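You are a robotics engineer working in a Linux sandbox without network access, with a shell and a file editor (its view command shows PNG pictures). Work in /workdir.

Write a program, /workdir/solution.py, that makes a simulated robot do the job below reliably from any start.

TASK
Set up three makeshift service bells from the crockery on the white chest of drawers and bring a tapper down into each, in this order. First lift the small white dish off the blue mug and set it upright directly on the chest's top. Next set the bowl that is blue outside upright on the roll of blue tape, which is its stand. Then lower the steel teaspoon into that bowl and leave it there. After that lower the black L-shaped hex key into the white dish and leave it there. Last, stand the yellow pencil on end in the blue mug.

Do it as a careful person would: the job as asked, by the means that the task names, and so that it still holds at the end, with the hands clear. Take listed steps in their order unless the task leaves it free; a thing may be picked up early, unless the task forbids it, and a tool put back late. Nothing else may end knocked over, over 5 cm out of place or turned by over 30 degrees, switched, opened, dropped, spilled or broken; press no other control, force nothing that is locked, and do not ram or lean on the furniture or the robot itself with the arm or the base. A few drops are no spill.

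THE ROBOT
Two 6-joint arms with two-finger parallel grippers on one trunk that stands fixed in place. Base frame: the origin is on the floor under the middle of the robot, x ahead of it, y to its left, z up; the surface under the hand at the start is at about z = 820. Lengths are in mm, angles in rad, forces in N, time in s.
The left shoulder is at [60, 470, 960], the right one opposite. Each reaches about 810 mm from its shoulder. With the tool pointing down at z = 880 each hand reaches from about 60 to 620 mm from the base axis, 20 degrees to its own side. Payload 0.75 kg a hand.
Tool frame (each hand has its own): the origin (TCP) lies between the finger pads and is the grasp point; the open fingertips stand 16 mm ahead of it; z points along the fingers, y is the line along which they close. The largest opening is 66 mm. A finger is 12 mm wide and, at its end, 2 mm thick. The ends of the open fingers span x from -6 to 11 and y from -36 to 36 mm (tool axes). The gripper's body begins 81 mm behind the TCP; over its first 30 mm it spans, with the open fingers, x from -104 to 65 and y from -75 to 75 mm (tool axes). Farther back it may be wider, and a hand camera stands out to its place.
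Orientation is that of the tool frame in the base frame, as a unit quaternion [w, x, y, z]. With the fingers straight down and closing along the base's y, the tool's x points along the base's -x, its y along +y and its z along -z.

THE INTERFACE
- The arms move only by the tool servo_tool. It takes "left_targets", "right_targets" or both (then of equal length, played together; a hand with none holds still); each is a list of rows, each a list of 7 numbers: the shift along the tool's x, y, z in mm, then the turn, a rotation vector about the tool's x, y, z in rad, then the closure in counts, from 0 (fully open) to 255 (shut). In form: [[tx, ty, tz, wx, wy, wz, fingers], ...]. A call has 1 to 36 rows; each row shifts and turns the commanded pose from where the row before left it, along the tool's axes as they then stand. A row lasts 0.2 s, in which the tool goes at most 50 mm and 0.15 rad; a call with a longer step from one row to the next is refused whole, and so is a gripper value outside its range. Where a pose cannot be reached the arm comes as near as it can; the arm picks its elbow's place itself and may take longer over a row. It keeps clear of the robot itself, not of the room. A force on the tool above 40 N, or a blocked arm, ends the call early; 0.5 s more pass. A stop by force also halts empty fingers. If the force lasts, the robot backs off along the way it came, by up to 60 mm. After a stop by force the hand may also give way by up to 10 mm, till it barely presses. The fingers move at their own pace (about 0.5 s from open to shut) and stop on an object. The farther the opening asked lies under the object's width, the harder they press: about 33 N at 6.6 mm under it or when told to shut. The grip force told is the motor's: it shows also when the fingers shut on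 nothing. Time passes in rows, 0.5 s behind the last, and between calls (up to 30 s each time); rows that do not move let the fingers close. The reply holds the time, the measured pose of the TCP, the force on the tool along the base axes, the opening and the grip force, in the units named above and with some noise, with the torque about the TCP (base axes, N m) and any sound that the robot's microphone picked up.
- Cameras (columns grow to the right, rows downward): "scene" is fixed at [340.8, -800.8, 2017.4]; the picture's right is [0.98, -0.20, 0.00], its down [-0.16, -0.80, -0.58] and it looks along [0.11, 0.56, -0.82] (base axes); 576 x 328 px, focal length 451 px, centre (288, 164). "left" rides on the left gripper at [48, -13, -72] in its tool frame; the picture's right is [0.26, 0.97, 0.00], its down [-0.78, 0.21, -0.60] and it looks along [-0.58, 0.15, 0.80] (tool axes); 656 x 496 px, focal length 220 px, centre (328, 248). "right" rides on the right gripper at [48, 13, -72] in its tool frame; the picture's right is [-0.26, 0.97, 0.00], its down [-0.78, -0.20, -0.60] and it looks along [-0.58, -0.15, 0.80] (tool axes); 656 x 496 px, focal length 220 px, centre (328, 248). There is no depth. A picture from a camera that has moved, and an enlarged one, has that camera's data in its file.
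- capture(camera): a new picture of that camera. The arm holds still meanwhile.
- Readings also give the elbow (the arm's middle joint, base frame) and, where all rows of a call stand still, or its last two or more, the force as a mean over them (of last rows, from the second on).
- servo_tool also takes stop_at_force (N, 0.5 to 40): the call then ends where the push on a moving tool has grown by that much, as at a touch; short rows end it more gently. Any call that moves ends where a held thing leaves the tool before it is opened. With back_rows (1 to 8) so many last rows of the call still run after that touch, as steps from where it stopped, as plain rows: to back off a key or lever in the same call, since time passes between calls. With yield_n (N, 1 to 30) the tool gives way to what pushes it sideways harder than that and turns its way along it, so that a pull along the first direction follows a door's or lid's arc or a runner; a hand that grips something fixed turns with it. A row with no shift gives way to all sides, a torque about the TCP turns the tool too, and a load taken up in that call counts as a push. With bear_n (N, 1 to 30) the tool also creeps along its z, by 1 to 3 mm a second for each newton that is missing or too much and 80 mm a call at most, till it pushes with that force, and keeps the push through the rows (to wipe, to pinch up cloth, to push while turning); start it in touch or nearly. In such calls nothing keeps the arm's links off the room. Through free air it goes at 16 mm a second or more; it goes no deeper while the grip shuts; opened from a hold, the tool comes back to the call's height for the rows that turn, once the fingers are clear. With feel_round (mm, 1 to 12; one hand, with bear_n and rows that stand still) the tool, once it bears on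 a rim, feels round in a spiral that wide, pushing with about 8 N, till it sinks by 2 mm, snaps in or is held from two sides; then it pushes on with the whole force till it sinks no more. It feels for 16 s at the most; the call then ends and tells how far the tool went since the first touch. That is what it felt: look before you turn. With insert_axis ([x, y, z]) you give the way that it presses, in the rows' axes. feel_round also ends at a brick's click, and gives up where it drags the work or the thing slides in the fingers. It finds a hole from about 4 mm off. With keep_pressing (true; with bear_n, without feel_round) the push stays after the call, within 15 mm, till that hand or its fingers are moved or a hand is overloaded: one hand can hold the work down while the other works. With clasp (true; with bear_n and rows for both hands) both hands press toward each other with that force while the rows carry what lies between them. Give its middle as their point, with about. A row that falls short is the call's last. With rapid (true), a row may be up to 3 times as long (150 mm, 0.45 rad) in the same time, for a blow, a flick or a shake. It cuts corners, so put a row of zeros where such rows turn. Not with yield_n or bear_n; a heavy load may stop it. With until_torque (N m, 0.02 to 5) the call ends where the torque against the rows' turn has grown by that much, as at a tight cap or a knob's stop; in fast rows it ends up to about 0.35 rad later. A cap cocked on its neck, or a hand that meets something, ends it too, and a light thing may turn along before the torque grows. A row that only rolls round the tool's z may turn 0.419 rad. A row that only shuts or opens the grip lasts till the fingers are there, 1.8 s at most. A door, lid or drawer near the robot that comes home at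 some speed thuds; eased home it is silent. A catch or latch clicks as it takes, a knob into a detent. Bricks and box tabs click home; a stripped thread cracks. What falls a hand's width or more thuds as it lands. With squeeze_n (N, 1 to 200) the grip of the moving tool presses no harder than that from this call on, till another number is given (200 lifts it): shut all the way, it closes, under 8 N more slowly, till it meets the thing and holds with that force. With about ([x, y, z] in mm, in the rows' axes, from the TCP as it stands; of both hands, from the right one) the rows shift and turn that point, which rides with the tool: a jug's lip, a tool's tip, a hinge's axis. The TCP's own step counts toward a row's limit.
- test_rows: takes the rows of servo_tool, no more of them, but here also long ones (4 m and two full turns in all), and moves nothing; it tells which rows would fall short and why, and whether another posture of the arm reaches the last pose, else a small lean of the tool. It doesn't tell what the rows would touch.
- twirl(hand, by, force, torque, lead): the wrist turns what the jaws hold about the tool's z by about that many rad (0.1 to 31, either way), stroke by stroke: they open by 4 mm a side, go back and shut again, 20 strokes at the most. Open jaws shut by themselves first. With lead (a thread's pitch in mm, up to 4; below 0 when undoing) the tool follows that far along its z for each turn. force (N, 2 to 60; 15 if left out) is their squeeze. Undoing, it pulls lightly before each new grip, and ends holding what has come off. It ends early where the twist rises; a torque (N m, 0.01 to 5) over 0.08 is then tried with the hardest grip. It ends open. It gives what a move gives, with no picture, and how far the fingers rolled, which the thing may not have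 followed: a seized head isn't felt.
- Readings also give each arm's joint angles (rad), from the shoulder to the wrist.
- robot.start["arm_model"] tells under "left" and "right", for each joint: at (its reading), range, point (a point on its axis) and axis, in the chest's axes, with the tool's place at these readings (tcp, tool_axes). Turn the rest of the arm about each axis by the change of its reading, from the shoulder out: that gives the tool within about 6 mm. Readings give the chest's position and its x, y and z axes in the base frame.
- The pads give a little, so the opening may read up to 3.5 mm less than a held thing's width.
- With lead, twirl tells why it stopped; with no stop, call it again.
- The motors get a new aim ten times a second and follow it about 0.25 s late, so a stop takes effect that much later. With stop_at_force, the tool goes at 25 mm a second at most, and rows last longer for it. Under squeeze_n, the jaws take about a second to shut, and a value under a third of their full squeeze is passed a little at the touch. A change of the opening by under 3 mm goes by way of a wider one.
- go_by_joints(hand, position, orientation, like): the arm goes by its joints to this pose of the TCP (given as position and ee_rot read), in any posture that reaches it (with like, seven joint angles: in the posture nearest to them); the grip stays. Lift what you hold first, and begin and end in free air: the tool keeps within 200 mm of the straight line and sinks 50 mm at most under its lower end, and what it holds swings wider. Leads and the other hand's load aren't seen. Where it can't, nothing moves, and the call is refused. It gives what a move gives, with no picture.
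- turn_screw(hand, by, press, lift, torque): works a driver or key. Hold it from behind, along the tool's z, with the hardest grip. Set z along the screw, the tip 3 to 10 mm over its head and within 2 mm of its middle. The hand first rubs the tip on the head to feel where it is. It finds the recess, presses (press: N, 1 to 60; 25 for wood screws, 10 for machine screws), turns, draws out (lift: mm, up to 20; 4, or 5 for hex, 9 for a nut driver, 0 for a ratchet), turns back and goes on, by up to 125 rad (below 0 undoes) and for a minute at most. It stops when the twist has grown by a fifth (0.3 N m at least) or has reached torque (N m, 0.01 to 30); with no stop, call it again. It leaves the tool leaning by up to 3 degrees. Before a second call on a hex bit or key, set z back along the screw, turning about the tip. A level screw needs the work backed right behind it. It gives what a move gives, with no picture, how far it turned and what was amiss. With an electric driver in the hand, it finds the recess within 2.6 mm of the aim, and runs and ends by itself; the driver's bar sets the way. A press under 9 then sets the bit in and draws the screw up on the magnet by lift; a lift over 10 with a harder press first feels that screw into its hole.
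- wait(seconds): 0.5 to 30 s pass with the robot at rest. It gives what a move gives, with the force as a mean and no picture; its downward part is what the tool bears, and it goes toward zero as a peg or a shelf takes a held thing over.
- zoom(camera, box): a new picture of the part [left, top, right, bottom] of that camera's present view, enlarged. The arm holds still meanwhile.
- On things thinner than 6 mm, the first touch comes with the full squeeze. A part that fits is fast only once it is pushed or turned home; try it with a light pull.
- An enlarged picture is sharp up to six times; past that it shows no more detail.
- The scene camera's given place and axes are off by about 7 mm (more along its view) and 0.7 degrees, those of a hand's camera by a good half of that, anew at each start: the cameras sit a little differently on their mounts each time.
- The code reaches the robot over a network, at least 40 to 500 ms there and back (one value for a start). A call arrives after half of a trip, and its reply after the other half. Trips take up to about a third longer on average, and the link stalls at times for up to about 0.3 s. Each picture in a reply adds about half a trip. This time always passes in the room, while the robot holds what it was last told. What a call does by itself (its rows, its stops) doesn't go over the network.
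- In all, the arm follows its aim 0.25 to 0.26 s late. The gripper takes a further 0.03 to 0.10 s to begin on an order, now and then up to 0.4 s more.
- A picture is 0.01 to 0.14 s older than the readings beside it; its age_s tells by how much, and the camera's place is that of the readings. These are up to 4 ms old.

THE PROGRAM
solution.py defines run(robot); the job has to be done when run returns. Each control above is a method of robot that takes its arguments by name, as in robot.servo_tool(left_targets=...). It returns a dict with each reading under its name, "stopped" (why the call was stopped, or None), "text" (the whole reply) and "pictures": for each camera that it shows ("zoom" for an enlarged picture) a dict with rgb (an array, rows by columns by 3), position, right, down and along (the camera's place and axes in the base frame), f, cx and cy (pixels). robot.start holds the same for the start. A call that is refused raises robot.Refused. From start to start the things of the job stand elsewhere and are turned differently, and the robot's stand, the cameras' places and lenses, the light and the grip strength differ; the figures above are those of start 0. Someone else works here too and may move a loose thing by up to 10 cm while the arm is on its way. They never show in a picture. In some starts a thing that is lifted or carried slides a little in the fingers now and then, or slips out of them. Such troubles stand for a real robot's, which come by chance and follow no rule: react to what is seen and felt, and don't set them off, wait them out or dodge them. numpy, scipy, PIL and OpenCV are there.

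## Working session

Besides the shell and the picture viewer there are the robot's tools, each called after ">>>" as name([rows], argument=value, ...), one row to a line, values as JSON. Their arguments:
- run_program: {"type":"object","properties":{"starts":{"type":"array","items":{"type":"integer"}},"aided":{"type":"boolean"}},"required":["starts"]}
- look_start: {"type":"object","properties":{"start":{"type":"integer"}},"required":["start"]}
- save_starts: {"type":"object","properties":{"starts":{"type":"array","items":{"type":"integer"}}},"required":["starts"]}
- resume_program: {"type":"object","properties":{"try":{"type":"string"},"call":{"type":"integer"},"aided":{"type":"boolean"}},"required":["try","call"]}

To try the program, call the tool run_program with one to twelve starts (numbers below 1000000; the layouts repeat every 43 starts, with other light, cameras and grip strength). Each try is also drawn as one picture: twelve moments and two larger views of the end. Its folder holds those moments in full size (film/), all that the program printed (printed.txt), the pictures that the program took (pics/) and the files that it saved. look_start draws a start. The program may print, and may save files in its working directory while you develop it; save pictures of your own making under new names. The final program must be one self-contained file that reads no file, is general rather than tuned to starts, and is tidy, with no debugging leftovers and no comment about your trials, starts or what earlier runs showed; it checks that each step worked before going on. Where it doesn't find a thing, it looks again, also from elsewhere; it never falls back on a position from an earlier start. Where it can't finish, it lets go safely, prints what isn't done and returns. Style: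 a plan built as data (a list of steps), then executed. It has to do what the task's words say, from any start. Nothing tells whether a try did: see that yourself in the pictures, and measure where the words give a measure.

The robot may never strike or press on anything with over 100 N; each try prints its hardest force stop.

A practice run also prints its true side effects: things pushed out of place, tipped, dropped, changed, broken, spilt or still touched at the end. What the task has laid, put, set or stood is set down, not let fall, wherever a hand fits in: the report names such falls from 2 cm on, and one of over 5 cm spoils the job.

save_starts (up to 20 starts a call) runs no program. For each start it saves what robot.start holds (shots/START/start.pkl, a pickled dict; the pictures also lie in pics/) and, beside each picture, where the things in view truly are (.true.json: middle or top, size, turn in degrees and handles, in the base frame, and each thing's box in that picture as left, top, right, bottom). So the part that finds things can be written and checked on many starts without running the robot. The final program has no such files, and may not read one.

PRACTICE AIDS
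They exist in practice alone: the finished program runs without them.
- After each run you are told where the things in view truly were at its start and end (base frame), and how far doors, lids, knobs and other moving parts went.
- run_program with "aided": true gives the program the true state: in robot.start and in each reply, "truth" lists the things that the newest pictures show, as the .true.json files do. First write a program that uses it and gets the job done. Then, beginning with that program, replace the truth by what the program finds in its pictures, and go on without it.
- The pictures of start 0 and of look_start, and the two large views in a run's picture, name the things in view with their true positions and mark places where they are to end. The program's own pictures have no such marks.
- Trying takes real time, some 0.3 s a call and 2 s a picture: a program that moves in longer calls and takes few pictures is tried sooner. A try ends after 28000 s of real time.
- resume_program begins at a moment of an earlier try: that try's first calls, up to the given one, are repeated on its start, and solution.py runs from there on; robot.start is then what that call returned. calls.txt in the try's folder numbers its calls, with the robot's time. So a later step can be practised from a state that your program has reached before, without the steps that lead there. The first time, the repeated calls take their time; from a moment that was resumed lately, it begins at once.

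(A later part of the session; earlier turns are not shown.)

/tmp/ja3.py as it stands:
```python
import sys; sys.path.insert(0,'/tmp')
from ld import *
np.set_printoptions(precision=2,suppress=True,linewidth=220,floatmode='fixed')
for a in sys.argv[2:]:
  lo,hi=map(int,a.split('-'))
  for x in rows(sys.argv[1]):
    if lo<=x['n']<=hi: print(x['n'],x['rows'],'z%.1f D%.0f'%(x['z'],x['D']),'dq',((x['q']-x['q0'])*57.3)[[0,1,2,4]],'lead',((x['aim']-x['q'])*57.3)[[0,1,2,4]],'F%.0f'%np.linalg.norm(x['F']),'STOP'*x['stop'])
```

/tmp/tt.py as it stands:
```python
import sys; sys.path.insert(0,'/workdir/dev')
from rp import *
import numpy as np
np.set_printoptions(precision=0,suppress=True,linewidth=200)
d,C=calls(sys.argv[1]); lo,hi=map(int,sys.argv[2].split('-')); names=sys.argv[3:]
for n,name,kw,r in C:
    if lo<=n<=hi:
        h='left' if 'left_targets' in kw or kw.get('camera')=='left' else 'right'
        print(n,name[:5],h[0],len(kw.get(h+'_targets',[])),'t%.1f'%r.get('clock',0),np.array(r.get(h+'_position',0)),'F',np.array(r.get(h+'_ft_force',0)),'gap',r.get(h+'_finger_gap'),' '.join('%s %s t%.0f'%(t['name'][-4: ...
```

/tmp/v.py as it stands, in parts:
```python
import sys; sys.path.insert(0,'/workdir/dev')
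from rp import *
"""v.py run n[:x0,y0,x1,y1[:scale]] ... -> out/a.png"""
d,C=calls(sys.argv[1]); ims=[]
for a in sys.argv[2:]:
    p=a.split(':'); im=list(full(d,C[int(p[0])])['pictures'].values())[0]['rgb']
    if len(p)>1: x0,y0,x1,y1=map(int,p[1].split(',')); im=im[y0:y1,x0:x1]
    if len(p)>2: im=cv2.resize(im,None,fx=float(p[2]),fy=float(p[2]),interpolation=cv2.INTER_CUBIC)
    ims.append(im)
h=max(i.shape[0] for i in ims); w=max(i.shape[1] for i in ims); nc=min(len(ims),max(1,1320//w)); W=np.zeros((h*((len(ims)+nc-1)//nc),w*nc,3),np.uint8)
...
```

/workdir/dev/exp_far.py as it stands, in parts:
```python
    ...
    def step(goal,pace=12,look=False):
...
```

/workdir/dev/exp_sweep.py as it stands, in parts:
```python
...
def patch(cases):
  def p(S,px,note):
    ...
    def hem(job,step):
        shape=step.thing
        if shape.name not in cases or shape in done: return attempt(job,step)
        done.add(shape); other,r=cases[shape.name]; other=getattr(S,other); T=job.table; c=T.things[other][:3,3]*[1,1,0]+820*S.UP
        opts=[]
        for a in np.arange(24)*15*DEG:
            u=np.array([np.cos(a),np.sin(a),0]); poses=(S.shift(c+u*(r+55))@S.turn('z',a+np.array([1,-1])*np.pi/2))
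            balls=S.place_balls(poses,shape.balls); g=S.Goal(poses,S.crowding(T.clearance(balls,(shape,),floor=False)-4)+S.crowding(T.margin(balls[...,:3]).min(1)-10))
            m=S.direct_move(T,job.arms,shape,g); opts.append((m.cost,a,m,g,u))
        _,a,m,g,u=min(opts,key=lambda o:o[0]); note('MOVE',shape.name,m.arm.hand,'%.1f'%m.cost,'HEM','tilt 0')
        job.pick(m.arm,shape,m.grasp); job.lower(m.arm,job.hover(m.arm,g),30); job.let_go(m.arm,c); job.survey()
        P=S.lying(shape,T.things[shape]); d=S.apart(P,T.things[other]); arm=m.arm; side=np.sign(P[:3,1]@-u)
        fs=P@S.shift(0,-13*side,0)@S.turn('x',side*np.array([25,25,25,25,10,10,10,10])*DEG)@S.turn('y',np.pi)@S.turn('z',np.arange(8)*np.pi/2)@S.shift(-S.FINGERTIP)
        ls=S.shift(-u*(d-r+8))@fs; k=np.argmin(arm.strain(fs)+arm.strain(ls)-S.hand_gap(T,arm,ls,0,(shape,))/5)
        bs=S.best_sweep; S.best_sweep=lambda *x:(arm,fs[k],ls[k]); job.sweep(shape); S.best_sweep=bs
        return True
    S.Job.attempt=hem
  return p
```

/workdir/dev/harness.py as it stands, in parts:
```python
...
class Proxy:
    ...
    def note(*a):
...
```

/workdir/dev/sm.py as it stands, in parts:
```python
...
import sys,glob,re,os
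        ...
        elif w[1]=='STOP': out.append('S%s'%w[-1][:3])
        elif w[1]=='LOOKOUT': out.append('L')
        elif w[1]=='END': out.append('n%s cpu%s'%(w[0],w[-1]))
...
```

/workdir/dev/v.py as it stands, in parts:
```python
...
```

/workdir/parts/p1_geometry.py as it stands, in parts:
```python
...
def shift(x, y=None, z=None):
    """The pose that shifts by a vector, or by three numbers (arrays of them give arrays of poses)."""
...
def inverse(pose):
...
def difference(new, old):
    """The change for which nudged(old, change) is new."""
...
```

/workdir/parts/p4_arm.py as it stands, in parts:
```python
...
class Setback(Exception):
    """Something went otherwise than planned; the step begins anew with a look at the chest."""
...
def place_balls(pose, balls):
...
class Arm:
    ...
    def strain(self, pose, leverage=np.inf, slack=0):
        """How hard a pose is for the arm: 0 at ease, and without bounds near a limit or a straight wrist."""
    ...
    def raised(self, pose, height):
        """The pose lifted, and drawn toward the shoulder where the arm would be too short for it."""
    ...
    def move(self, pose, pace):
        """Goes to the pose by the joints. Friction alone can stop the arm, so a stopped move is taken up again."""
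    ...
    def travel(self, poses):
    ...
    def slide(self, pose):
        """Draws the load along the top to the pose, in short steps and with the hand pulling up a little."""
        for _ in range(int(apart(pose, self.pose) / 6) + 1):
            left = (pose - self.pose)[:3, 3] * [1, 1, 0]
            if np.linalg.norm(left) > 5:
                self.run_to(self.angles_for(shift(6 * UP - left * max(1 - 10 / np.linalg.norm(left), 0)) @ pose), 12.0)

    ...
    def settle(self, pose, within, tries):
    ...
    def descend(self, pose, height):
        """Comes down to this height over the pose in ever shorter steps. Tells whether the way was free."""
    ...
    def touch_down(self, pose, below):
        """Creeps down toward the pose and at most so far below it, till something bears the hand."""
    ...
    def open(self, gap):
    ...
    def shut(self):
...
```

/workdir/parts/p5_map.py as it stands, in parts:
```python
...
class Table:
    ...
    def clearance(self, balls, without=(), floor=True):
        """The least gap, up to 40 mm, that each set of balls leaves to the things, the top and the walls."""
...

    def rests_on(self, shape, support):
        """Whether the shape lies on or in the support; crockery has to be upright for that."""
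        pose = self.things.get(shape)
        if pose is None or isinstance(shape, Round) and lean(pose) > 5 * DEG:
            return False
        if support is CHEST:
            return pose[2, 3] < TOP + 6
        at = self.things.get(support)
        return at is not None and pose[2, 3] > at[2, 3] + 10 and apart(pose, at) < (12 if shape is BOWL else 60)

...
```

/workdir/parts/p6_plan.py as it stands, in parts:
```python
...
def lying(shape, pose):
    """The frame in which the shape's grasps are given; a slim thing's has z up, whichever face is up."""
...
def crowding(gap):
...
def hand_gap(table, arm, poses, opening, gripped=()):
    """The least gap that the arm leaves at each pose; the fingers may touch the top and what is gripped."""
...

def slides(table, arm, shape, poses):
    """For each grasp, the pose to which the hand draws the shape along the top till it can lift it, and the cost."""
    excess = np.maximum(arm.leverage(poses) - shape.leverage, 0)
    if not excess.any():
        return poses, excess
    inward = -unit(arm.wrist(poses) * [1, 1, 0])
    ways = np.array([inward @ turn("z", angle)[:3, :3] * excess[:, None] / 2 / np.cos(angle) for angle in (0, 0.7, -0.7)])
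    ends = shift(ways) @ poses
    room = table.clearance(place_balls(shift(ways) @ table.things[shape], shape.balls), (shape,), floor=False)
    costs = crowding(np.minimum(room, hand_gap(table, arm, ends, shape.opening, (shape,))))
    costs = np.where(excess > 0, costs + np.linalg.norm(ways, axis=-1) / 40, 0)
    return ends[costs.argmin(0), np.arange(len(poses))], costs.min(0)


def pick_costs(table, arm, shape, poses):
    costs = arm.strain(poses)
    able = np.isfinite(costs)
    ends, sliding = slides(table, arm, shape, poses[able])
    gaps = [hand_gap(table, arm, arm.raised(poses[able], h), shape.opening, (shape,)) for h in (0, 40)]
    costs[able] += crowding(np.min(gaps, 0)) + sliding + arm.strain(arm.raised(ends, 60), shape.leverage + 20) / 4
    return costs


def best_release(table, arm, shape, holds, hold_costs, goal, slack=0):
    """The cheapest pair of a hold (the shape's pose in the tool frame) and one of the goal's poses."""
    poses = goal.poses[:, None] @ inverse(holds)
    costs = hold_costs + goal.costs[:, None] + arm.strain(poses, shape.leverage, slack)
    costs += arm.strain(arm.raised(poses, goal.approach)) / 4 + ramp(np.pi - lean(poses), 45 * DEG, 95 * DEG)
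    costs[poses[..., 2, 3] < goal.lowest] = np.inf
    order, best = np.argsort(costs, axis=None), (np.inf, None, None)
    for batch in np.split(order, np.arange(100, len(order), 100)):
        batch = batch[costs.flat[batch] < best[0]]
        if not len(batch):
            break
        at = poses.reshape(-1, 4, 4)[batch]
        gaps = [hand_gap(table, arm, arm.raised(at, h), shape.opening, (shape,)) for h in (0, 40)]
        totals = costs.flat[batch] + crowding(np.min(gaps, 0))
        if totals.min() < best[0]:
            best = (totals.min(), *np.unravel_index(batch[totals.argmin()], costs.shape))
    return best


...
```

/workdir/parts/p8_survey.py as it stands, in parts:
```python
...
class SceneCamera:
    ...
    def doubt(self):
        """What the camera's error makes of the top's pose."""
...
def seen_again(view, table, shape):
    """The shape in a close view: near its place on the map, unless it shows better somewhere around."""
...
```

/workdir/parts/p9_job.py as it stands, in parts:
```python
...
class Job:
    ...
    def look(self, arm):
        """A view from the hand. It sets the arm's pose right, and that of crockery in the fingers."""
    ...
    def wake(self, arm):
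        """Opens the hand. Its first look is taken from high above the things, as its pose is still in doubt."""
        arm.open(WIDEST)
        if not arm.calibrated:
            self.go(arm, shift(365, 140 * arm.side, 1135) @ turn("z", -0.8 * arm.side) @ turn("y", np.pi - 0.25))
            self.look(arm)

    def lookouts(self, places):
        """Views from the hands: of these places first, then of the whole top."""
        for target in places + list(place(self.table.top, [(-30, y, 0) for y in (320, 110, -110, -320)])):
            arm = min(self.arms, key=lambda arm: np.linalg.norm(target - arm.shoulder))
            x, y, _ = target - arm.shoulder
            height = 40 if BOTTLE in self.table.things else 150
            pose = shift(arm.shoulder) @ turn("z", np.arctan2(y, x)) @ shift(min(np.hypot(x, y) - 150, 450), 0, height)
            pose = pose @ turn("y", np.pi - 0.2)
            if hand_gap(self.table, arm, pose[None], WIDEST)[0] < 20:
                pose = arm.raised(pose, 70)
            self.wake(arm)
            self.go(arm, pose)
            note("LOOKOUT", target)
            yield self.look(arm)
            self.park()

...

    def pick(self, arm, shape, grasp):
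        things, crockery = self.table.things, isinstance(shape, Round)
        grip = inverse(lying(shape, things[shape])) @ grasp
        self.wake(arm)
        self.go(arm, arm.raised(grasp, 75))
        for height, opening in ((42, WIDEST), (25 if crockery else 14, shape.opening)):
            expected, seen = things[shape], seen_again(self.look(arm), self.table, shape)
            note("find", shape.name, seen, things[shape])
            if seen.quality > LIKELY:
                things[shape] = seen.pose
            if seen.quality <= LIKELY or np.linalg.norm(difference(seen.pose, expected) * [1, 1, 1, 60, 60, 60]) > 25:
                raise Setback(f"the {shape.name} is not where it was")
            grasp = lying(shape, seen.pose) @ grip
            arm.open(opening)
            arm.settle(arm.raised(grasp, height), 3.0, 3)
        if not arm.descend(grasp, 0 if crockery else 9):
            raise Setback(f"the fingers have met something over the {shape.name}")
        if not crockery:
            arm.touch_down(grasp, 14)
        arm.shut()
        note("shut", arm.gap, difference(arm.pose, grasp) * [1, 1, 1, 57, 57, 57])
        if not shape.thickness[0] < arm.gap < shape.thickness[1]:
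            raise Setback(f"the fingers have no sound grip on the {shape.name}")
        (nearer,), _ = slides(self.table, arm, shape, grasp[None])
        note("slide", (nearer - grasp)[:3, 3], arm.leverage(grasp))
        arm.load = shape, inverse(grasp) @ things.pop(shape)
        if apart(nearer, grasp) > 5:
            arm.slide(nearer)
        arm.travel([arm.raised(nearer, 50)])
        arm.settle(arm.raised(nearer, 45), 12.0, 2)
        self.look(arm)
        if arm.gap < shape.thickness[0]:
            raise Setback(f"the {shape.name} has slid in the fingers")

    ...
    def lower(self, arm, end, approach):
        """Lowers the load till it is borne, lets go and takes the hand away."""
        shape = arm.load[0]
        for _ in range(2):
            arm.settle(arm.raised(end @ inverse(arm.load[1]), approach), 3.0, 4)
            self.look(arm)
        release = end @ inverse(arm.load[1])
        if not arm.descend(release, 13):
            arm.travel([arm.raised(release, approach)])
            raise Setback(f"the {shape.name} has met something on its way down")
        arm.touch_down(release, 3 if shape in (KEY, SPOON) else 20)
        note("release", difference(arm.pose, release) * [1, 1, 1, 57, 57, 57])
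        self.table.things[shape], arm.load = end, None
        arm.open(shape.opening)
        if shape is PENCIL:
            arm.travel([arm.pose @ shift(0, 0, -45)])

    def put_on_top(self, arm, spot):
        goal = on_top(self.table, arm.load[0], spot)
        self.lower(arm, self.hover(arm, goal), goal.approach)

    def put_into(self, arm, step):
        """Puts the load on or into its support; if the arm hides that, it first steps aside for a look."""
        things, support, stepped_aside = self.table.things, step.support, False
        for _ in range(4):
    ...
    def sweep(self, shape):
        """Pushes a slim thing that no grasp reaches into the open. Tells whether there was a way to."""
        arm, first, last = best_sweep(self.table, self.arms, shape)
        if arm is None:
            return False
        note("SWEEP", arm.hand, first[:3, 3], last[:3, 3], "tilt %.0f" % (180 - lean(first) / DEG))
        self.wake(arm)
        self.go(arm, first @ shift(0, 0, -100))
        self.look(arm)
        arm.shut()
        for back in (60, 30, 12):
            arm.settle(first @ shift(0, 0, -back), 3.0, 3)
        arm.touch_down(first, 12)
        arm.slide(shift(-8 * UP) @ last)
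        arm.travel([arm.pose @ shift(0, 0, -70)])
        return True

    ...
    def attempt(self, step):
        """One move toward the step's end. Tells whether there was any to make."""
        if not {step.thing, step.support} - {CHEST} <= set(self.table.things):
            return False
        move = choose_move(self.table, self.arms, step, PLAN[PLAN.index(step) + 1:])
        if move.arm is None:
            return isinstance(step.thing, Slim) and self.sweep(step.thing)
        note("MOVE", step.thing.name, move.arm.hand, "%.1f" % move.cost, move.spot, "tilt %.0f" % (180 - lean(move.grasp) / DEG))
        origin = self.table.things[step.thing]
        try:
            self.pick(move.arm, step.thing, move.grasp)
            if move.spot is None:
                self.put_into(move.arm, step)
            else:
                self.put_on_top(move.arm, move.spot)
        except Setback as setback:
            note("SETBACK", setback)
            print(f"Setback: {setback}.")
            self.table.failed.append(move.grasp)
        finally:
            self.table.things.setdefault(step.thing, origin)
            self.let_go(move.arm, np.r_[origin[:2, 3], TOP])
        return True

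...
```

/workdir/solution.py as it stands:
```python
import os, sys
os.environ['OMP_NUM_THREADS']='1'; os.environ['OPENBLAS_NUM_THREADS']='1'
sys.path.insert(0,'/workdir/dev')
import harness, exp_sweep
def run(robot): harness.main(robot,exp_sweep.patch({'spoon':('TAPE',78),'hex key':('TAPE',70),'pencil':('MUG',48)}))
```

```bash
cd /workdir; python dev/sm.py 024; for s in 24 28; do grep "TRUTH\|SWEEP\|MOVE\|Error\|SETB" runs/024_start$s/notes.txt | cut -c1-240 | sed 's/dish \[[^|]*| //' | tail -n +5; done
```

```text
24 OK 7:disR>/34 48:bowL/18 [54 the bowl is not where it was] 63:bowL/18 107:spoL>/0 S366 S368 S374 S380 S388 S395 S402 S418 S433 185:spoL>/45 231:bowL/39 280:spoL/0 328:hexL>/0 [343 the hex key has slipped from the fingers] S352 350:hexL/0 397:penR>/0 S548 477:penR/35 L n546 cpu185
28 NOT 5:disR>/23 44:bowL/18 90:spoL>/0 [138 the left arm doesn't get to where it is sent] 144:spoL/30 187:hexL>/0 S494 S494 [267 the left arm doesn't get to where it is sent] [279 the left arm doesn't get to where it is sent] [290 the left arm doesn't get to where it is sent] [302 the left arm doesn't get to where it is sent] [314 the left arm doesn't get to where it is sent] [326 the left arm doesn't get to where it is sent] [338 the left arm doesn't get to where it is sent] n338 cpu132
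  54 SETBACK the bowl is not where it was  @ [628 188] z[820 888] y92 t0
  63 TRUTH bowl [628 219 854] y92 t0 | tape [645 351 832] y46 t0 | poon [332 132 827] y-132 t0 |  key [441 254 822] y3 t0 | ncil [397 -43 824] y-155 t0 | mug [565 -24 867] y87 t0 
  63 MOVE bowl left 0.0 None tilt 18 
 107 TRUTH bowl [646 350 871] y92 t3 | tape [646 350 832] y46 t0 | poon [332 132 827] y-132 t0 |  key [441 254 822] y3 t0 | ncil [397 -43 824] y-155 t0 | mug [565 -24 867] y87 t0 
 107 MOVE spoon left 0.3 HEM tilt 0 
 152 TRUTH bowl [646 350 871] y92 t3 | tape [646 350 832] y46 t0 | poon [511 365 827] y77 t0 |  key [441 254 822] y3 t0 | ncil [397 -43 824] y-155 t0 | mug [565 -24 867] y87 t0 
 152 SWEEP left [501.4 379.4 836.3] [565.3 362.2 836.3] tilt 25 
 185 TRUTH bowl [646 350 871] y92 t3 | tape [646 350 832] y46 t0 | poon [558 363 827] y120 t18 |  key [441 254 822] y3 t0 | ncil [397 -43 824] y-155 t0 | mug [565 -24 867] y87 t0 
 185 MOVE spoon left 4.4 [320.3  40.4 820. ] tilt 45 
 231 TRUTH bowl [671 352 878] y84 t25 | tape [663 352 832] y32 t0 | poon [313  29 827] y92 t13 |  key [441 254 822] y3 t0 | ncil [397 -43 824] y-155 t0 | mug [565 -24 867] y87 t0 
 231 MOVE bowl left 0.0 None tilt 39 
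 280 TRUTH bowl [667 355 871] y64 t2 | tape [667 355 832] y31 t0 | poon [313  29 827] y92 t13 |  key [441 254 822] y3 t0 | ncil [397 -43 824] y-155 t0 | mug [565 -24 867] y87 t0 
 280 MOVE spoon left 0.3 None tilt 0 
 328 TRUTH bowl [665 357 870] y64 t1 | tape [665 357 832] y31 t0 | poon [690 347 884] y147 t38 |  key [441 254 822] y3 t0 | ncil [397 -43 824] y-155 t0 | mug [565 -24 867] y87 t0 
 328 MOVE hex key left 1.1 HEM tilt 0 
 343 SETBACK the hex key has slipped from the fingers  @ [427 256] z[820 838] y6 t8
 350 TRUTH bowl [665 357 870] y64 t1 | tape [665 357 832] y31 t0 | poon [690 347 884] y147 t38 |  key [426 256 822] y6 t0 | ncil [397 -43 824] y-155 t0 | mug [565 -24 867] y87 t0 
 350 MOVE hex key left 0.3 None tilt 0 
 397 TRUTH bowl [665 357 870] y64 t1 | tape [665 357 832] y31 t0 | poon [690 347 884] y147 t38 |  key [396  55 838] y44 t14 | ncil [397 -43 824] y-155 t0 | mug [565 -24 867] y87 t0 
 397 MOVE pencil right 0.1 HEM tilt 0 
 447 TRUTH bowl [665 357 870] y64 t1 | tape [665 357 832] y31 t0 | poon [690 347 884] y147 t38 |  key [396  55 838] y44 t14 | ncil [ 538 -143  824] y163 t18 | mug [565 -24 867] y87 t0 
 447 SWEEP right [ 539.4 -147.1  836.3] [556.4 -83.9 836.3] tilt 25 
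 477 TRUTH bowl [665 357 870] y64 t1 | tape [665 357 832] y31 t0 | poon [690 347 884] y147 t38 |  key [396  55 838] y44 t14 | ncil [554 -83 824] y165 t162 | mug [565 -24 867] y87 t0 
 477 MOVE pencil right 1.8 None tilt 35 
 546 TRUTH bowl [665 357 870] y64 t1 | tape [665 357 832] y31 t0 | poon [690 347 884] y147 t38 |  key [396  55 838] y44 t14 | ncil [564 -57 898] y-113 t54 | mug [571 -21 867] y89 t0 
  90 TRUTH bowl [564 296 870] y93 t1 | tape [563 297 832] y104 t0 | poon [336 220 827] y-166 t0 |  key [433 388 822] y107 t0 | ncil [430  85 824] y-111 t0 | mug [552 -23 867] y90 t0 
  90 MOVE spoon left 0.5 HEM tilt 0 
 131 TRUTH bowl [564 296 870] y93 t1 | tape [563 297 832] y104 t0 | poon [560 164 827] y1 t0 |  key [433 388 822] y107 t0 | ncil [430  85 824] y-111 t0 | mug [552 -23 867] y90 t0 
 131 SWEEP left [564.2 139.2 834.5] [564.2 206.4 834.5] tilt 25 
 138 SETBACK the left arm doesn't get to where it is sent  @ [560 164] z[820 834] y1 t0
 144 TRUTH bowl [564 296 870] y93 t1 | tape [563 297 832] y104 t0 | poon [560 164 827] y1 t0 |  key [433 388 822] y107 t0 | ncil [401  98 824] y-140 t90 | mug [552 -23 867] y90 t0 
 144 MOVE spoon left 0.7 None tilt 30 
 187 TRUTH bowl [569 297 871] y94 t3 | tape [568 297 832] y105 t0 | poon [543 290 882] y14 t30 |  key [433 388 822] y107 t0 | ncil [401  98 824] y-140 t90 | mug [552 -23 867] y90 t0 
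 187 MOVE hex key left 1.1 HEM tilt 0 
 231 TRUTH bowl [569 297 871] y94 t3 | tape [568 297 832] y105 t0 | poon [535 292 884] y15 t33 |  key [469 196 822] y135 t0 | ncil [401  98 824] y-140 t90 | mug [552 -23 867] y90 t0 
 231 SWEEP left [468.7 194.7 836.3] [514.6 240.6 836.3] tilt 25 
 260 TRUTH bowl [569 297 871] y94 t3 | tape [568 297 832] y105 t0 | poon [535 292 884] y15 t33 |  key [502 230 822] y161 t0 | ncil [401  98 824] y-140 t90 | mug [552 -23 867] y90 t0 
 260 SWEEP left [564.2 139.2 834.5] [564.2 206.4 834.5] tilt 25 
 267 SETBACK the left arm doesn't get to where it is sent  @ [502 230] z[820 825] y161 t0
 273 TRUTH bowl [569 297 871] y94 t3 | tape [568 297 832] y105 t0 | poon [535 292 884] y15 t33 |  key [502 230 822] y161 t0 | ncil [400  96 824] y-139 t86 | mug [552 -23 867] y90 t0 
 273 SWEEP left [564.2 139.2 834.5] [564.2 206.4 834.5] tilt 25 
 279 SETBACK the left arm doesn't get to where it is sent  @ [502 230] z[820 825] y161 t0
 285 TRUTH bowl [569 297 871] y94 t3 | tape [568 297 832] y105 t0 | poon [535 292 884] y15 t33 |  key [502 230 822] y161 t0 | ncil [399  97 824] y-140 t86 | mug [552 -23 867] y90 t0 
 285 SWEEP left [564.2 139.2 834.5] [564.2 206.4 834.5] tilt 25 
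 290 SETBACK the left arm doesn't get to where it is sent  @ [502 230] z[820 825] y161 t0
 296 TRUTH bowl [569 297 871] y94 t3 | tape [568 297 832] y105 t0 | poon [535 292 884] y15 t33 |  key [502 230 822] y161 t0 | ncil [401  91 824] y-134 t72 | mug [552 -23 867] y90 t0 
 296 SWEEP left [564.2 139.2 834.5] [564.2 206.4 834.5] tilt 25 
 302 SETBACK the left arm doesn't get to where it is sent  @ [502 230] z[820 825] y161 t0
 308 TRUTH bowl [569 297 871] y94 t3 | tape [568 297 832] y105 t0 | poon [535 292 884] y15 t33 |  key [502 230 822] y161 t0 | ncil [399  92 824] y-137 t72 | mug [552 -23 867] y90 t0 
 308 SWEEP left [564.2 139.2 834.5] [564.2 206.4 834.5] tilt 25 
 314 SETBACK the left arm doesn't get to where it is sent  @ [502 230] z[820 825] y161 t0
 320 TRUTH bowl [569 297 871] y94 t3 | tape [568 297 832] y105 t0 | poon [535 292 884] y15 t33 |  key [502 230 822] y161 t0 | ncil [399  92 824] y-137 t72 | mug [552 -23 867] y90 t0 
 320 SWEEP left [564.2 139.2 834.5] [564.2 206.4 834.5] tilt 25 
 326 SETBACK the left arm doesn't get to where it is sent  @ [502 230] z[820 825] y161 t0
 332 TRUTH bowl [569 297 871] y94 t3 | tape [568 297 832] y105 t0 | poon [535 292 884] y15 t33 |  key [502 230 822] y161 t0 | ncil [399  92 824] y-137 t72 | mug [552 -23 867] y90 t0 
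 332 SWEEP left [564.2 139.2 834.5] [564.2 206.4 834.5] tilt 25 
 338 SETBACK the left arm doesn't get to where it is sent  @ [502 230] z[820 825] y161 t0
```

```bash
cd /workdir; python /tmp/tt.py 024_start24 158-180 spoon | cut -c1-130; python /tmp/ja3.py 024_start24 163-176;  python /tmp/tt.py 024_start24 198-206 spoon bowl | cut -c1-150; python /tmp/tt.py 024_start28 244-254 key | cut -c1-130
```

```text
158 servo l 5 t263.1 [478. 363. 856.] F [-13.   2.   5.] gap 0.0 poon [511. 365. 827.] t0 
159 servo l 3 t264.3 [480. 366. 858.] F [-3. -1. -6.] gap 0.0 poon [511. 365. 827.] t0 
160 servo l 3 t265.4 [482. 363. 860.] F [ 2.  1. -6.] gap 0.0 poon [511. 365. 827.] t0 
161 servo l 4 t266.8 [488. 359. 847.] F [-12.   4.   5.] gap 0.0 poon [511. 365. 827.] t0 
162 servo l 3 t268.0 [489. 360. 846.] F [ 2. -3.  7.] gap 0.0 poon [511. 365. 827.] t0 
163 servo l 3 t269.2 [488. 361. 845.] F [ 4. -2.  3.] gap 0.0 poon [511. 365. 827.] t0 
164 servo l 3 t270.4 [486. 362. 841.] F [-0.  0.  7.] gap 0.0 poon [511. 365. 827.] t0 
165 servo l 3 t271.5 [486. 362. 841.] F [ 0.  0. 23.] gap 0.0 poon [511. 365. 827.] t0 
166 servo l 3 t272.7 [486. 362. 840.] F [-8.  4. 31.] gap 0.0 poon [511. 365. 827.] t0 
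167 servo l 3 t274.1 [486. 362. 841.] F [-3.  1.  2.] gap 0.0 poon [511. 365. 827.] t0 stopped in row 3 (left hand): the force on 
168 servo l 3 t275.2 [486. 363. 841.] F [ 4. -4. 11.] gap 0.0 poon [511. 365. 827.] t0 
169 servo l 4 t276.6 [490. 362. 841.] F [ 1. -1.  5.] gap 0.0 poon [511. 365. 827.] t0 stopped in row 4 (left hand): the force on 
170 servo l 4 t278.1 [497. 360. 841.] F [-3.  0.  1.] gap 0.0 poon [511. 365. 827.] t0 stopped in row 4 (left hand): the force on 
171 servo l 4 t279.5 [502. 358. 841.] F [ 1. -1.  2.] gap 0.0 poon [516. 364. 827.] t18 stopped in row 4 (left hand): the force on
172 servo l 4 t280.9 [510. 356. 841.] F [-0. -0.  2.] gap 0.0 poon [522. 362. 827.] t18 stopped in row 4 (left hand): the force on
173 servo l 4 t282.5 [519. 354. 841.] F [ 2. -2.  4.] gap 0.0 poon [530. 361. 827.] t18 stopped in row 4 (left hand): the force on
174 servo l 4 t283.9 [525. 353. 841.] F [ 5. -2.  3.] gap 0.0 poon [536. 361. 827.] t18 stopped in row 4 (left hand): the force on
175 servo l 4 t285.3 [534. 350. 841.] F [-26.   8.  16.] gap 0.0 poon [543. 361. 827.] t18 
176 servo l 4 t286.6 [540. 349. 841.] F [ 2. -2.  4.] gap 0.0 poon [548. 361. 827.] t18 stopped in row 4 (left hand): the force on
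177 servo l 4 t288.0 [550. 345. 841.] F [-22.   7.  18.] gap 0.0 poon [555. 362. 827.] t18 
178 servo l 3 t289.1 [555. 343. 841.] F [10. -4.  4.] gap 0.0 poon [558. 363. 827.] t18 stopped in row 3 (left hand): the force on
179 servo l 4 t290.5 [522. 352. 898.] F [15. -2. -5.] gap 0.0 poon [558. 363. 827.] t18 
180 servo l 21 t295.3 [  58.  193. 1025.] F [  1. -14.   4.] gap 0.0 poon [558. 363. 827.] t18 
163 3 z844.5 D350 dq [ 0.23  0.00  0.17 -0.11] lead [ 0.45 -0.01  0.97 -0.33] F6 
164 3 z840.9 D349 dq [0.00 0.29 0.23 0.11] lead [0.20 0.84 0.63 0.02] F7 
165 3 z840.3 D349 dq [ 0.17  0.11  0.00 -0.17] lead [-0.02  1.87  0.86 -0.23] F23 
166 3 z840.2 D348 dq [ 0.00  0.00  0.06 -0.11] lead [-0.24  3.00  0.80 -0.31] F32 
167 3 z841.1 D348 dq [-0.06 -0.11  0.00  0.00] lead [0.00 0.00 0.00 0.00] F3 STOP
168 3 z840.3 D347 dq [-0.11  0.00  0.34 -0.63] lead [0.42 0.98 0.77 0.58] F12 
169 4 z840.8 D350 dq [ 0.11  0.40 -0.80  0.40] lead [0.00 0.00 0.00 0.00] F5 STOP
170 4 z841.1 D356 dq [ 0.06  0.92 -1.43  0.11] lead [0.00 0.00 0.00 0.00] F3 STOP
171 4 z841.1 D363 dq [-0.17  0.86 -1.49  0.69] lead [0.00 0.00 0.00 0.00] F2 STOP
172 4 z840.9 D370 dq [ 0.11  1.03 -1.78  0.92] lead [0.00 0.00 0.00 0.00] F2 STOP
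173 4 z840.9 D378 dq [-0.11  1.20 -1.83  0.11] lead [0.00 0.00 0.00 0.00] F5 STOP
174 4 z840.8 D385 dq [ 0.11  0.97 -1.78  1.09] lead [0.00 0.00 0.00 0.00] F6 STOP
175 4 z840.2 D395 dq [-0.34  1.43 -2.52  1.49] lead [ 0.19  2.07 -0.48 -0.83] F32 
176 4 z840.5 D401 dq [ 0.34  0.80 -1.32  0.11] lead [0.00 0.00 0.00 0.00] F5 STOP
198 servo l 3 t342.1 [558. 365. 842.] F [5. 2. 6.] gap 29.8 bowl [671. 352. 878.] t25 poon [558. 363. 827.] t18 
199 servo l 3 t343.3 [556. 365. 839.] F [ 4. -0.  4.] gap 29.8 bowl [671. 352. 878.] t25 poon [558. 363. 827.] t18 
200 servo l 3 t344.5 [556. 365. 837.] F [-4. -1.  6.] gap 29.8 bowl [671. 352. 878.] t25 poon [558. 363. 827.] t18 
201 servo l 3 t345.7 [556. 365. 837.] F [-5.  2. 11.] gap 29.6 bowl [671. 352. 878.] t25 poon [558. 363. 827.] t18 
202 servo l 3 t346.9 [556. 365. 837.] F [-13.   1.  13.] gap 29.6 bowl [671. 352. 878.] t25 poon [558. 363. 827.] t18 
203 servo l 3 t348.1 [556. 365. 837.] F [9. 0. 5.] gap 30.1 bowl [671. 352. 878.] t25 poon [558. 363. 827.] t18 
204 servo l 7 t350.2 [556. 368. 837.] F [6. 2. 4.] gap 5.5 bowl [671. 352. 878.] t25 poon [557. 362. 827.] t17 
205 servo l 5 t351.8 [553. 365. 880.] F [ -2.  -0. -10.] gap 5.5 bowl [671. 352. 878.] t25 poon [553. 360. 869.] t17 
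206 captu l 0 t0.0 0 F 0 gap None bowl [671. 352. 878.] t25 poon [553. 360. 869.] t17 
244 servo l 3 t420.8 [472. 190. 842.] F [ 5. -7.  7.] gap 0.1  key [469. 196. 822.] t0 
245 servo l 3 t422.0 [472. 190. 843.] F [-8. -4. 12.] gap 0.1  key [469. 196. 822.] t0 
246 servo l 3 t423.3 [480. 196. 843.] F [-10.   6.   6.] gap 0.1  key [473. 199. 822.] t0 
247 servo l 3 t424.6 [490. 203. 843.] F [-16.   6.  15.] gap 0.1  key [482. 205. 823.] t0 
248 servo l 3 t425.8 [495. 206. 842.] F [-23.   7.  18.] gap 0.1  key [487. 209. 822.] t0 
249 servo l 3 t427.1 [498. 209. 842.] F [-24.   4.  20.] gap 0.1  key [491. 211. 822.] t0 
250 servo l 3 t428.6 [502. 212. 843.] F [-2.  3.  0.] gap 0.1  key [493. 220. 822.] t0 stopped in row 3 (left hand): the force on 
251 servo l 3 t429.9 [502. 211. 842.] F [-12.   0.  11.] gap 0.2  key [493. 220. 822.] t0 
252 servo l 3 t431.2 [503. 211. 843.] F [-22.   6.  14.] gap 0.6  key [493. 220. 822.] t0 
253 servo l 3 t432.4 [506. 213. 842.] F [-14.  -9.  17.] gap 0.4  key [493. 220. 822.] t0 
254 servo l 3 t433.7 [512. 221. 843.] F [-20.  -1.  18.] gap 0.1  key [499. 226. 822.] t0 
```

```bash
cd /workdir; python /tmp/tt.py 024_start24 186-197 bowl tape | cut -c1-150; sed -n '/^ 185/,/^ 206/p' runs/024_start24/notes.txt | cut -c1-150 | tail -12; python dev/v.py 024_start24 188 193
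```

```text
186 servo l 3 t303.2 [  58.  195. 1024.] F [ -2. -12.   4.] gap 66.1 bowl [646. 350. 871.] t3 tape [646. 350. 832.] t0 
187 servo l 28 t309.4 [553. 377. 917.] F [-15.  -2.   5.] gap 66.0 bowl [654. 355. 871.] t4 tape [654. 355. 832.] t0 
188 captu l 0 t0.0 0 F 0 gap None bowl [654. 355. 871.] t4 tape [654. 355. 832.] t0 
189 servo l 6 t320.1 [556. 369. 879.] F [-15.   0.   4.] gap 66.0 bowl [672. 351. 880.] t32 tape [661. 352. 832.] t0 
190 servo l 3 t321.3 [556. 364. 877.] F [-16.  -0.   2.] gap 66.1 bowl [673. 351. 880.] t32 tape [661. 352. 832.] t0 
191 servo l 3 t322.5 [560. 365. 881.] F [-3. -1. -6.] gap 66.0 bowl [676. 350. 880.] t29 tape [663. 352. 832.] t0 
192 captu l 0 t0.0 0 F 0 gap None bowl [676. 350. 880.] t29 tape [663. 352. 832.] t0 
193 servo l 3 t335.8 [563. 365. 886.] F [ 8.  0. -3.] gap 29.8 bowl [671. 352. 878.] t25 tape [663. 352. 832.] t0 
194 servo l 5 t337.4 [559. 366. 854.] F [2. 1. 5.] gap 29.8 bowl [671. 352. 878.] t25 tape [663. 352. 832.] t0 
195 servo l 3 t338.6 [557. 365. 852.] F [5. 1. 3.] gap 29.8 bowl [671. 352. 878.] t25 tape [663. 352. 832.] t0 
196 servo l 3 t339.8 [556. 365. 846.] F [-6.  1.  5.] gap 29.8 bowl [671. 352. 878.] t25 tape [663. 352. 832.] t0 
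197 servo l 3 t341.0 [556. 364. 842.] F [-4. -1.  5.] gap 29.8 bowl [671. 352. 878.] t25 tape [663. 352. 832.] t0 
 185 MAP mug [569 -29 820] t0 | bott [567 554 819] t0 | penc [402 -31 819] t0 | hex  [446 250 820] t0 | dish [411  74 821] t1 | tape [652 361 820] t0 
 185 TRUTH dish [407  64 831] y117 t0 | bowl [646 350 871] y92 t3 | tape [646 350 832] y46 t0 | poon [558 363 827] y120 t18 |  key [441 254 822] y3 t0
 185 MOVE spoon left 4.4 [320.3  40.4 820. ] tilt 45 
 188 locate 0.50 [ 0.5  2.1 -0.5 -1.6  1.9  4. ] [ 8.9  8.6 12. ] 
 188 find spoon 0.80/0.69/1.47 [ 4.2 -5.7  0.1  0.  -0.  -1.2]  @ [558 363] z[816 839] y120 t18
 192 locate 0.47 [ 0.3  2.1 -0.9 -1.2  2.   3.4] [8.4 8.7 9.8] 
 192 find spoon 0.65/0.78/1.48 [ 0.6 -1.3  0.1 -0.   0.   0. ]  @ [558 363] z[816 839] y120 t18
 196 descend [ 4.4 -1.7] [-1.4 -0.6 -1.7  0.1  0.5  0.1] 
 202 touch [ 7.3  4.6  3.7  0.1 -1.1 -1.1 -1.2] 
 204 shut 5.5 [-0.5  2.6 -1.2 -0.7  0.1  0.7]  @ [557 362] z[816 839] y123 t17
 204 slide [0. 0. 0.] 949.9743039668867 
 206 locate 0.57 [ 0.3  2.1 -0.9 -1.   1.9  3.3] [ 8.5  8.3 10. ] Traceback (most recent call last):
  File "/workdir/dev/v.py", line 6, in <module>
    p=a.split(':'); im=list(full(d,C[int(p[0])])['pictures'].values())[0]['rgb']
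                       ~~~~~~~~~~~~~~~~~~~~~~~~~~~~~~~~~~~~~~~~~~~~~~~^^^
IndexError: list index out of range
```

View /workdir/out/a.png

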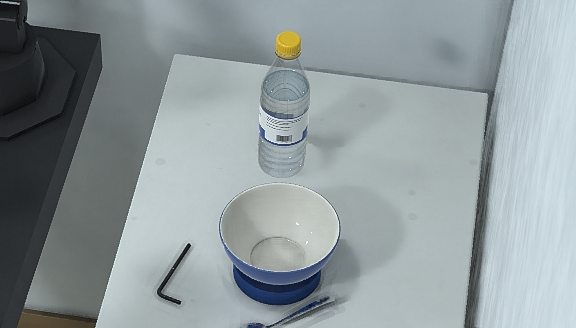

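```bash
cd /workdir; cat > /tmp/e5.py <<'E'
import sys; sys.path.insert(0,'/workdir/dev'); from ed import *
sub('p6_plan','''def slides(''','''def shaft_gap(table, arm, poses, opening, shape, heights=(0, 30, 70)):
    """The least gap that the arm leaves on its way straight down to each pose, where it grips the shape."""
    return np.min([hand_gap(table, arm, arm.raised(poses, height), opening, (shape,)) for height in heights], 0)


def slides(''')
sub('p6_plan','''    gaps = [hand_gap(table, arm, arm.raised(poses[able], h), shape.opening, (shape,)) for h in (0, 40)]
    costs[able] += crowding(np.min(gaps, 0)) + sliding + arm.strain(arm.raised(ends, 60), shape.leverage + 20) / 4
''','''    costs[able] += crowding(shaft_gap(table, arm, poses[able], shape.opening, shape)) + sliding
    costs[able] += arm.strain(arm.raised(ends, 60), shape.leverage + 20) / 4
''')
sub('p6_plan','''        at = poses.reshape(-1, 4, 4)[batch]
        gaps = [hand_gap(table, arm, arm.raised(at, h), shape.opening, (shape,)) for h in (0, 40)]
        totals = costs.flat[batch] + crowding(np.min(gaps, 0))
''','''        gaps = shaft_gap(table, arm, poses.reshape(-1, 4, 4)[batch], shape.opening, shape)
        totals = costs.flat[batch] + crowding(gaps)
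''')
sub('p5_map','''    def rests_on(''','''    def hemmed(self, shape):
        """Whether the shape lies on the top and can't be lifted without grazing another thing."""
        balls = place_balls(shift(0, 0, [20, 45, 70]) @ self.things[shape], shape.balls)
        return self.rests_on(shape, CHEST) and self.clearance(balls, (shape,)).min() < 2

    def rests_on(''')
cut('p9_job','    def pick(','        if not arm.descend(grasp, 0','''    def follow(self, arm, shape):
        """Maps the shape anew from the hand, and returns the small move that it seems to have made."""
        things = self.table.things
        expected, seen = things[shape], seen_again(self.look(arm), self.table, shape)
        note("find", shape.name, seen, things[shape])
        if seen.quality > LIKELY:
            things[shape] = seen.pose
        if seen.quality <= LIKELY or np.linalg.norm(difference(seen.pose, expected) * [1, 1, 1, 60, 60, 60]) > 25:
            raise Setback(f"the {shape.name} is not where it was")
        return lying(shape, seen.pose) @ inverse(lying(shape, expected))

    def pick(self, arm, shape, grasp):
        things, crockery = self.table.things, isinstance(shape, Round)
        self.wake(arm)
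        roomy = shaft_gap(self.table, arm, grasp[None], WIDEST, shape, (42, 75))[0] > 15
        arm.open(WIDEST if roomy else shape.opening)
        self.go(arm, arm.raised(grasp, 75))
        grasp = self.follow(arm, shape) @ grasp
        arm.settle(arm.raised(grasp, 42), 3.0, 3)
        grasp = self.follow(arm, shape) @ grasp
        arm.open(shape.opening)
        arm.settle(arm.raised(grasp, 25 if crockery else 14), 3.0, 3)
''')
cut('p9_job','''        self.go(arm, first @ shift(0, 0, -100))''','''        return True

    def let_go''','''        arm.open(shape.opening)
        self.go(arm, first @ shift(0, 0, -100))
        stroke = (last - first)[:3, 3]
        first = self.follow(arm, shape) @ first
        arm.shut()
        for back in (60, 30, 12):
            arm.settle(first @ shift(0, 0, -back), 3.0, 3)
        arm.touch_down(first, 12)
        arm.slide(shift(stroke + UP) @ arm.pose)
        arm.travel([arm.pose @ shift(0, 0, -70)])
''')
sub('p9_job','arm.slide(nearer)','arm.slide(shift(6 * UP) @ nearer)')
sub('p4_arm','''Draws the load along the top to the pose, in short steps and with the hand pulling up a little.''','''Takes the hand along the top to the pose, in short steps that each aim at the pose's height.''')
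sub('p4_arm','shift(6 * UP - left * max(','shift(-left * max(')
sub('p9_job','''        if move.arm is None:
            return isinstance(step.thing, Slim) and self.sweep(step.thing)
''','''        if isinstance(step.thing, Slim) and (move.arm is None or self.table.hemmed(step.thing)):
            if self.sweep(step.thing):
                return True
        if move.arm is None:
            return False
''')
sub('p4_arm','''        """Opens the hand.''','') if 0 else None
sub('p9_job','''        """Opens the hand. Its first look is taken from high above the things, as its pose is still in doubt."""
        arm.open(WIDEST)
        if not arm.calibrated:
''','''        """A hand's first look is taken from high above the things, as its pose is still in doubt."""
        if not arm.calibrated:
            arm.open(WIDEST)
''')
sub('p9_job','''            self.wake(arm)
            self.go(arm, pose)
''','''            self.wake(arm)
            arm.open(WIDEST)
            self.go(arm, pose)
''')
s=open('/workdir/dev/exp_sweep.py').read()
s=s.replace("k=np.argmin(arm.strain(fs)+arm.strain(ls)-S.hand_gap(T,arm,ls,0,(shape,))/5)","cs=arm.strain(fs)+arm.strain(ls)+arm.strain(fs@S.shift(0,0,-100))-S.hand_gap(T,arm,ls,0,(shape,))/5; k=cs.argmin()\n        if not np.isfinite(cs[k]): return True")
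s=s.replace("bs=S.best_sweep; S.best_sweep=lambda *x:(arm,fs[k],ls[k]); job.sweep(shape); S.best_sweep=bs","bs=S.best_sweep; S.best_sweep=lambda *x:(arm,fs[k],ls[k])\n        try: job.sweep(shape)\n        finally: S.best_sweep=bs")
open('/workdir/dev/exp_sweep.py','w').write(s)
E
python /tmp/e5.py; sed -i "s/elif w\[1\]=='LOOKOUT'/elif w[1]=='SWEEP': out.append('%s:SWEEP'%w[0])\n        elif w[1]=='SHORT': out.append('SHORT')\n        elif w[1]=='slide' and float(w[-1])>1205 and out[-1 if out[-1][0]!='S' else -2].split(':')[-1][:3]=='bow': out.append('slide%s'%w[-1][:4])\n        elif w[1]=='LOOKOUT'/" dev/sm.py; sed -i "s/{'spoon':('TAPE',78),'hex key':('TAPE',70),'pencil':('MUG',48)}/{'spoon':('TAPE',72),'hex key':('TAPE',66),'pencil':('MUG',44)}/" solution.py
```

```text
(no output)
```

>>> run_program(starts=[27,30], aided=true)

```text
start 27: the program ran to its end; ended at 1359 s after 894 calls; force stops 4, the hardest at 40 N; side effects: none; picture: runs/025_start27/film.png
truly, at the start (base frame, mm): small dish middle [470.0, -81.0, 926.0], turned 90.0 degrees; white chest top top [511.0, 300.0, 820.0], turned -90.0 degrees; cereal bowl middle [530.0, 69.0, 854.0], turned 90.0 degrees; masking tape middle [669.0, 272.0, 832.0], turned -152.0 degrees; teaspoon middle [348.0, 178.0, 827.0], turned 92.0 degrees; hex key middle [439.0, 225.0, 822.0], turned -71.0 degrees; pencil middle [392.0, 5.0, 824.0], turned -99.0 degrees; mug middle [470.0, -63.0, 867.0], turned 90.0 degrees; lid middle [470.0, 509.0, 1030.0], turned -110.0 degrees
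truly, at the end (base frame, mm): small dish middle [442.0, 330.0, 831.0], turned 90.0 degrees; white chest top top [511.0, 300.0, 820.0], turned -90.0 degrees; cereal bowl middle [671.0, 273.0, 870.0], turned 87.0 degrees; masking tape middle [671.0, 273.0, 832.0], turned -152.0 degrees; teaspoon middle [689.0, 251.0, 883.0], turned 133.0 degrees; hex key middle [448.0, 344.0, 838.0], turned -107.0 degrees; pencil middle [485.0, -9.0, 824.0], turned -16.0 degrees; mug middle [469.0, -90.0, 867.0], turned 89.0 degrees
truly, parts that move: top white chest drawer slides from 0 (shut) to 343 (open) mm: 0 at the start, 0 to 0 on the way, 0 at the end; second white chest drawer slides from 0 (shut) to 343 (open) mm: 0 at the start, 0 to 0 on the way, 0 at the end
Setback: the mug is not where it was.
Setback: the mug is not where it was.
Setback: the mug is not where it was.
Setback: the mug is not where it was.
Setback: the mug is not where it was.
Setback: the mug is not where it was.
Not done: stand the pencil on end in the mug.

start 30: the program ran to its end; ended at 241 s after 118 calls; force stops 0; side effects: none; picture: runs/025_start30/film.png
truly, at the start (base frame, mm): small dish middle [470.0, -81.0, 926.0], turned 90.0 degrees; white chest top top [511.0, 100.0, 820.0], turned -90.0 degrees; cereal bowl middle [530.0, 69.0, 854.0], turned 90.0 degrees; masking tape middle [611.0, 327.0, 832.0], turned -146.0 degrees; teaspoon middle [416.0, 204.0, 827.0], turned 158.0 degrees; hex key middle [379.0, 383.0, 822.0], turned 107.0 degrees; pencil middle [320.0, -117.0, 824.0], turned -61.0 degrees; mug middle [470.0, -63.0, 867.0], turned 90.0 degrees; lid middle [470.0, 509.0, 1030.0], turned -110.0 degrees; water bottle middle [470.0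, 509.0, 926.0], turned -110.0 degrees
truly, at the end (base frame, mm): small dish middle [369.0, 17.0, 831.0], turned 105.0 degrees; white chest top top [511.0, 100.0, 820.0], turned -90.0 degrees; cereal bowl middle [530.0, 69.0, 854.0], turned 90.0 degrees; masking tape middle [611.0, 327.0, 832.0], turned -146.0 degrees; teaspoon middle [416.0, 204.0, 827.0], turned 158.0 degrees; hex key middle [379.0, 383.0, 822.0], turned 107.0 degrees; pencil middle [320.0, -117.0, 824.0], turned -61.0 degrees; mug middle [469.0, -63.0, 867.0], turned 90.0 degrees
truly, parts that move: top white chest drawer slides from 0 (shut) to 343 (open) mm: 0 at the start, 0 to 0 on the way, 0 at the end
Not done: set the blue bowl upright on the roll of tape.
Not done: lower the teaspoon into the bowl.
Not done: lower the hex key into the dish.
Not done: stand the pencil on end in the mug.
```

```bash
cd /workdir; python dev/sm.py 025; for s in 27 30; do grep "TRUTH\|SWEEP\|Error\|SETB" runs/025_start$s/notes.txt | cut -c1-240 | sed 's/dish \[[^|]*| //; s/ y-*[0-9]*//g' | tail -n +3; done
```

```text
27 NOT 9:disL>/34 54:bowL/18 97:spoL>/0 143:SWEEP S416 167:SWEEP S485 192:spoL/15 248:hexL>/0 291:SWEEP 316:SWEEP 342:hexL/15 395:penL>/0 445:SWEEP S535 L 481:SWEEP S533 L 508:penL/25 [546 the mug is not where it was] L 576:penL/25 [612 the mug is not where it was] L 642:penL/25 [679 the mug is not where it was] L 708:penL/25 [740 the mug is not where it was] L 766:penL/25 [806 the mug is not where it was] L 836:penL/25 [868 the mug is not where it was] L n894 cpu235
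30 NOT L L L L 27:disR>/17 L L L L L L L L L L L L n118 cpu42
  97 TRUTH bowl [670 273 871] t2 | tape [670 273 832] t0 | poon [348 178 827] t0 |  key [439 225 822] t0 | ncil [392   5 824] t0 | mug [470 -63 867] t0 
 143 TRUTH bowl [670 273 871] t2 | tape [670 273 832] t0 | poon [559 337 827] t0 |  key [439 225 822] t0 | ncil [392   5 824] t0 | mug [470 -63 867] t0 
 143 SWEEP left [538.3 338.3 836.3] [590.5 308.2 836.3] tilt 25 
 167 TRUTH bowl [670 273 871] t1 | tape [670 273 832] t0 | poon [606 319 827] t18 |  key [439 225 822] t0 | ncil [392   5 824] t0 | mug [470 -63 867] t0 
 167 SWEEP left [602.9 346.5 835.3] [543.1 341.6 835.3] tilt 32 
 192 TRUTH bowl [670 273 871] t1 | tape [670 273 832] t0 | poon [547 307 827] t18 |  key [439 225 822] t0 | ncil [392   5 824] t0 | mug [470 -63 867] t0 
 248 TRUTH bowl [670 273 870] t0 | tape [670 273 832] t0 | poon [688 251 883] t34 |  key [439 225 822] t0 | ncil [392   5 824] t0 | mug [470 -63 867] t0 
 291 TRUTH bowl [670 273 870] t0 | tape [670 273 832] t0 | poon [688 251 883] t34 |  key [566 244 822] t0 | ncil [392   5 824] t0 | mug [470 -63 867] t0 
 291 SWEEP left [527.1 235.  836.3] [590.2 251.9 836.3] tilt 25 
 316 TRUTH bowl [671 273 870] t0 | tape [671 273 832] t0 | poon [689 251 883] t34 |  key [618 249 822] t0 | ncil [392   5 824] t0 | mug [470 -63 867] t0 
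 316 SWEEP left [595.3 219.5 830.4] [536.  228.6 830.4] tilt 42 
 342 TRUTH bowl [671 273 870] t0 | tape [671 273 832] t0 | poon [689 251 883] t34 |  key [562 257 822] t0 | ncil [392   5 824] t0 | mug [470 -63 867] t0 
 395 TRUTH bowl [671 273 870] t0 | tape [671 273 832] t0 | poon [689 251 883] t34 |  key [448 344 838] t14 | ncil [392   5 824] t0 | mug [470 -63 867] t0 
 445 TRUTH bowl [671 273 870] t0 | tape [671 273 832] t0 | poon [689 251 883] t34 |  key [448 344 838] t14 | ncil [473  19 824] t0 | mug [470 -63 867] t0 
 445 SWEEP left [463.   33.7 836.3] [463.  -31.6 836.3] tilt 25 
 481 TRUTH bowl [671 273 870] t0 | tape [671 273 832] t0 | poon [689 251 883] t34 |  key [448 344 838] t14 | ncil [475 -37 824] t90 | mug [469 -90 867] t0 
 481 SWEEP left [422.  -50.3 835.1] [422.4   9.7 835.1] tilt 32 
 508 TRUTH bowl [671 273 870] t0 | tape [671 273 832] t0 | poon [689 251 883] t34 |  key [448 344 838] t14 | ncil [492  -2 824] t112 | mug [469 -90 867] t0 
 546 SETBACK the mug is not where it was  @ [489  -3] z[ 990 1161] t91
 576 TRUTH bowl [671 273 870] t0 | tape [671 273 832] t0 | poon [689 251 883] t34 |  key [448 344 838] t14 | ncil [489  -2 824] t90 | mug [469 -90 867] t0 
 612 SETBACK the mug is not where it was  @ [488  -1] z[ 992 1163] t92
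 642 TRUTH bowl [671 273 870] t0 | tape [671 273 832] t0 | poon [689 251 883] t34 |  key [448 344 838] t14 | ncil [489  -6 824] t90 | mug [469 -90 867] t0 
 679 SETBACK the mug is not where it was  @ [488  -5] z[ 990 1161] t91
 708 TRUTH bowl [671 273 870] t0 | tape [671 273 832] t0 | poon [689 251 883] t34 |  key [448 344 838] t14 | ncil [490 -10 824] t90 | mug [469 -90 867] t0 
 740 SETBACK the mug is not where it was  @ [488   1] z[ 990 1162] t92
 766 TRUTH bowl [671 273 870] t0 | tape [671 273 832] t0 | poon [689 251 883] t34 |  key [448 344 838] t14 | ncil [490 -10 824] t108 | mug [469 -90 867] t0 
 806 SETBACK the mug is not where it was  @ [488  -6] z[ 990 1162] t91
 836 TRUTH bowl [671 273 870] t0 | tape [671 273 832] t0 | poon [689 251 883] t34 |  key [448 344 838] t14 | ncil [485  -9 824] t108 | mug [469 -90 867] t0 
 868 SETBACK the mug is not where it was  @ [488   0] z[ 992 1163] t91
 894 TRUTH bowl [671 273 870] t0 | tape [671 273 832] t0 | poon [689 251 883] t34 |  key [448 344 838] t14 | ncil [485  -9 824] t108 | mug [469 -90 867] t0 
  99 TRUTH bowl [530  69 854] t0 | tape [611 327 832] t0 | poon [416 204 827] t0 |  key [379 383 822] t0 | ncil [ 320 -117  824] t0 | mug [469 -63 867] t0 
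 118 TRUTH bowl [530  69 854] t0 | tape [611 327 832] t0 | poon [416 204 827] t0 |  key [379 383 822] t0 | ncil [ 320 -117  824] t0 | mug [469 -63 867] t0 
```

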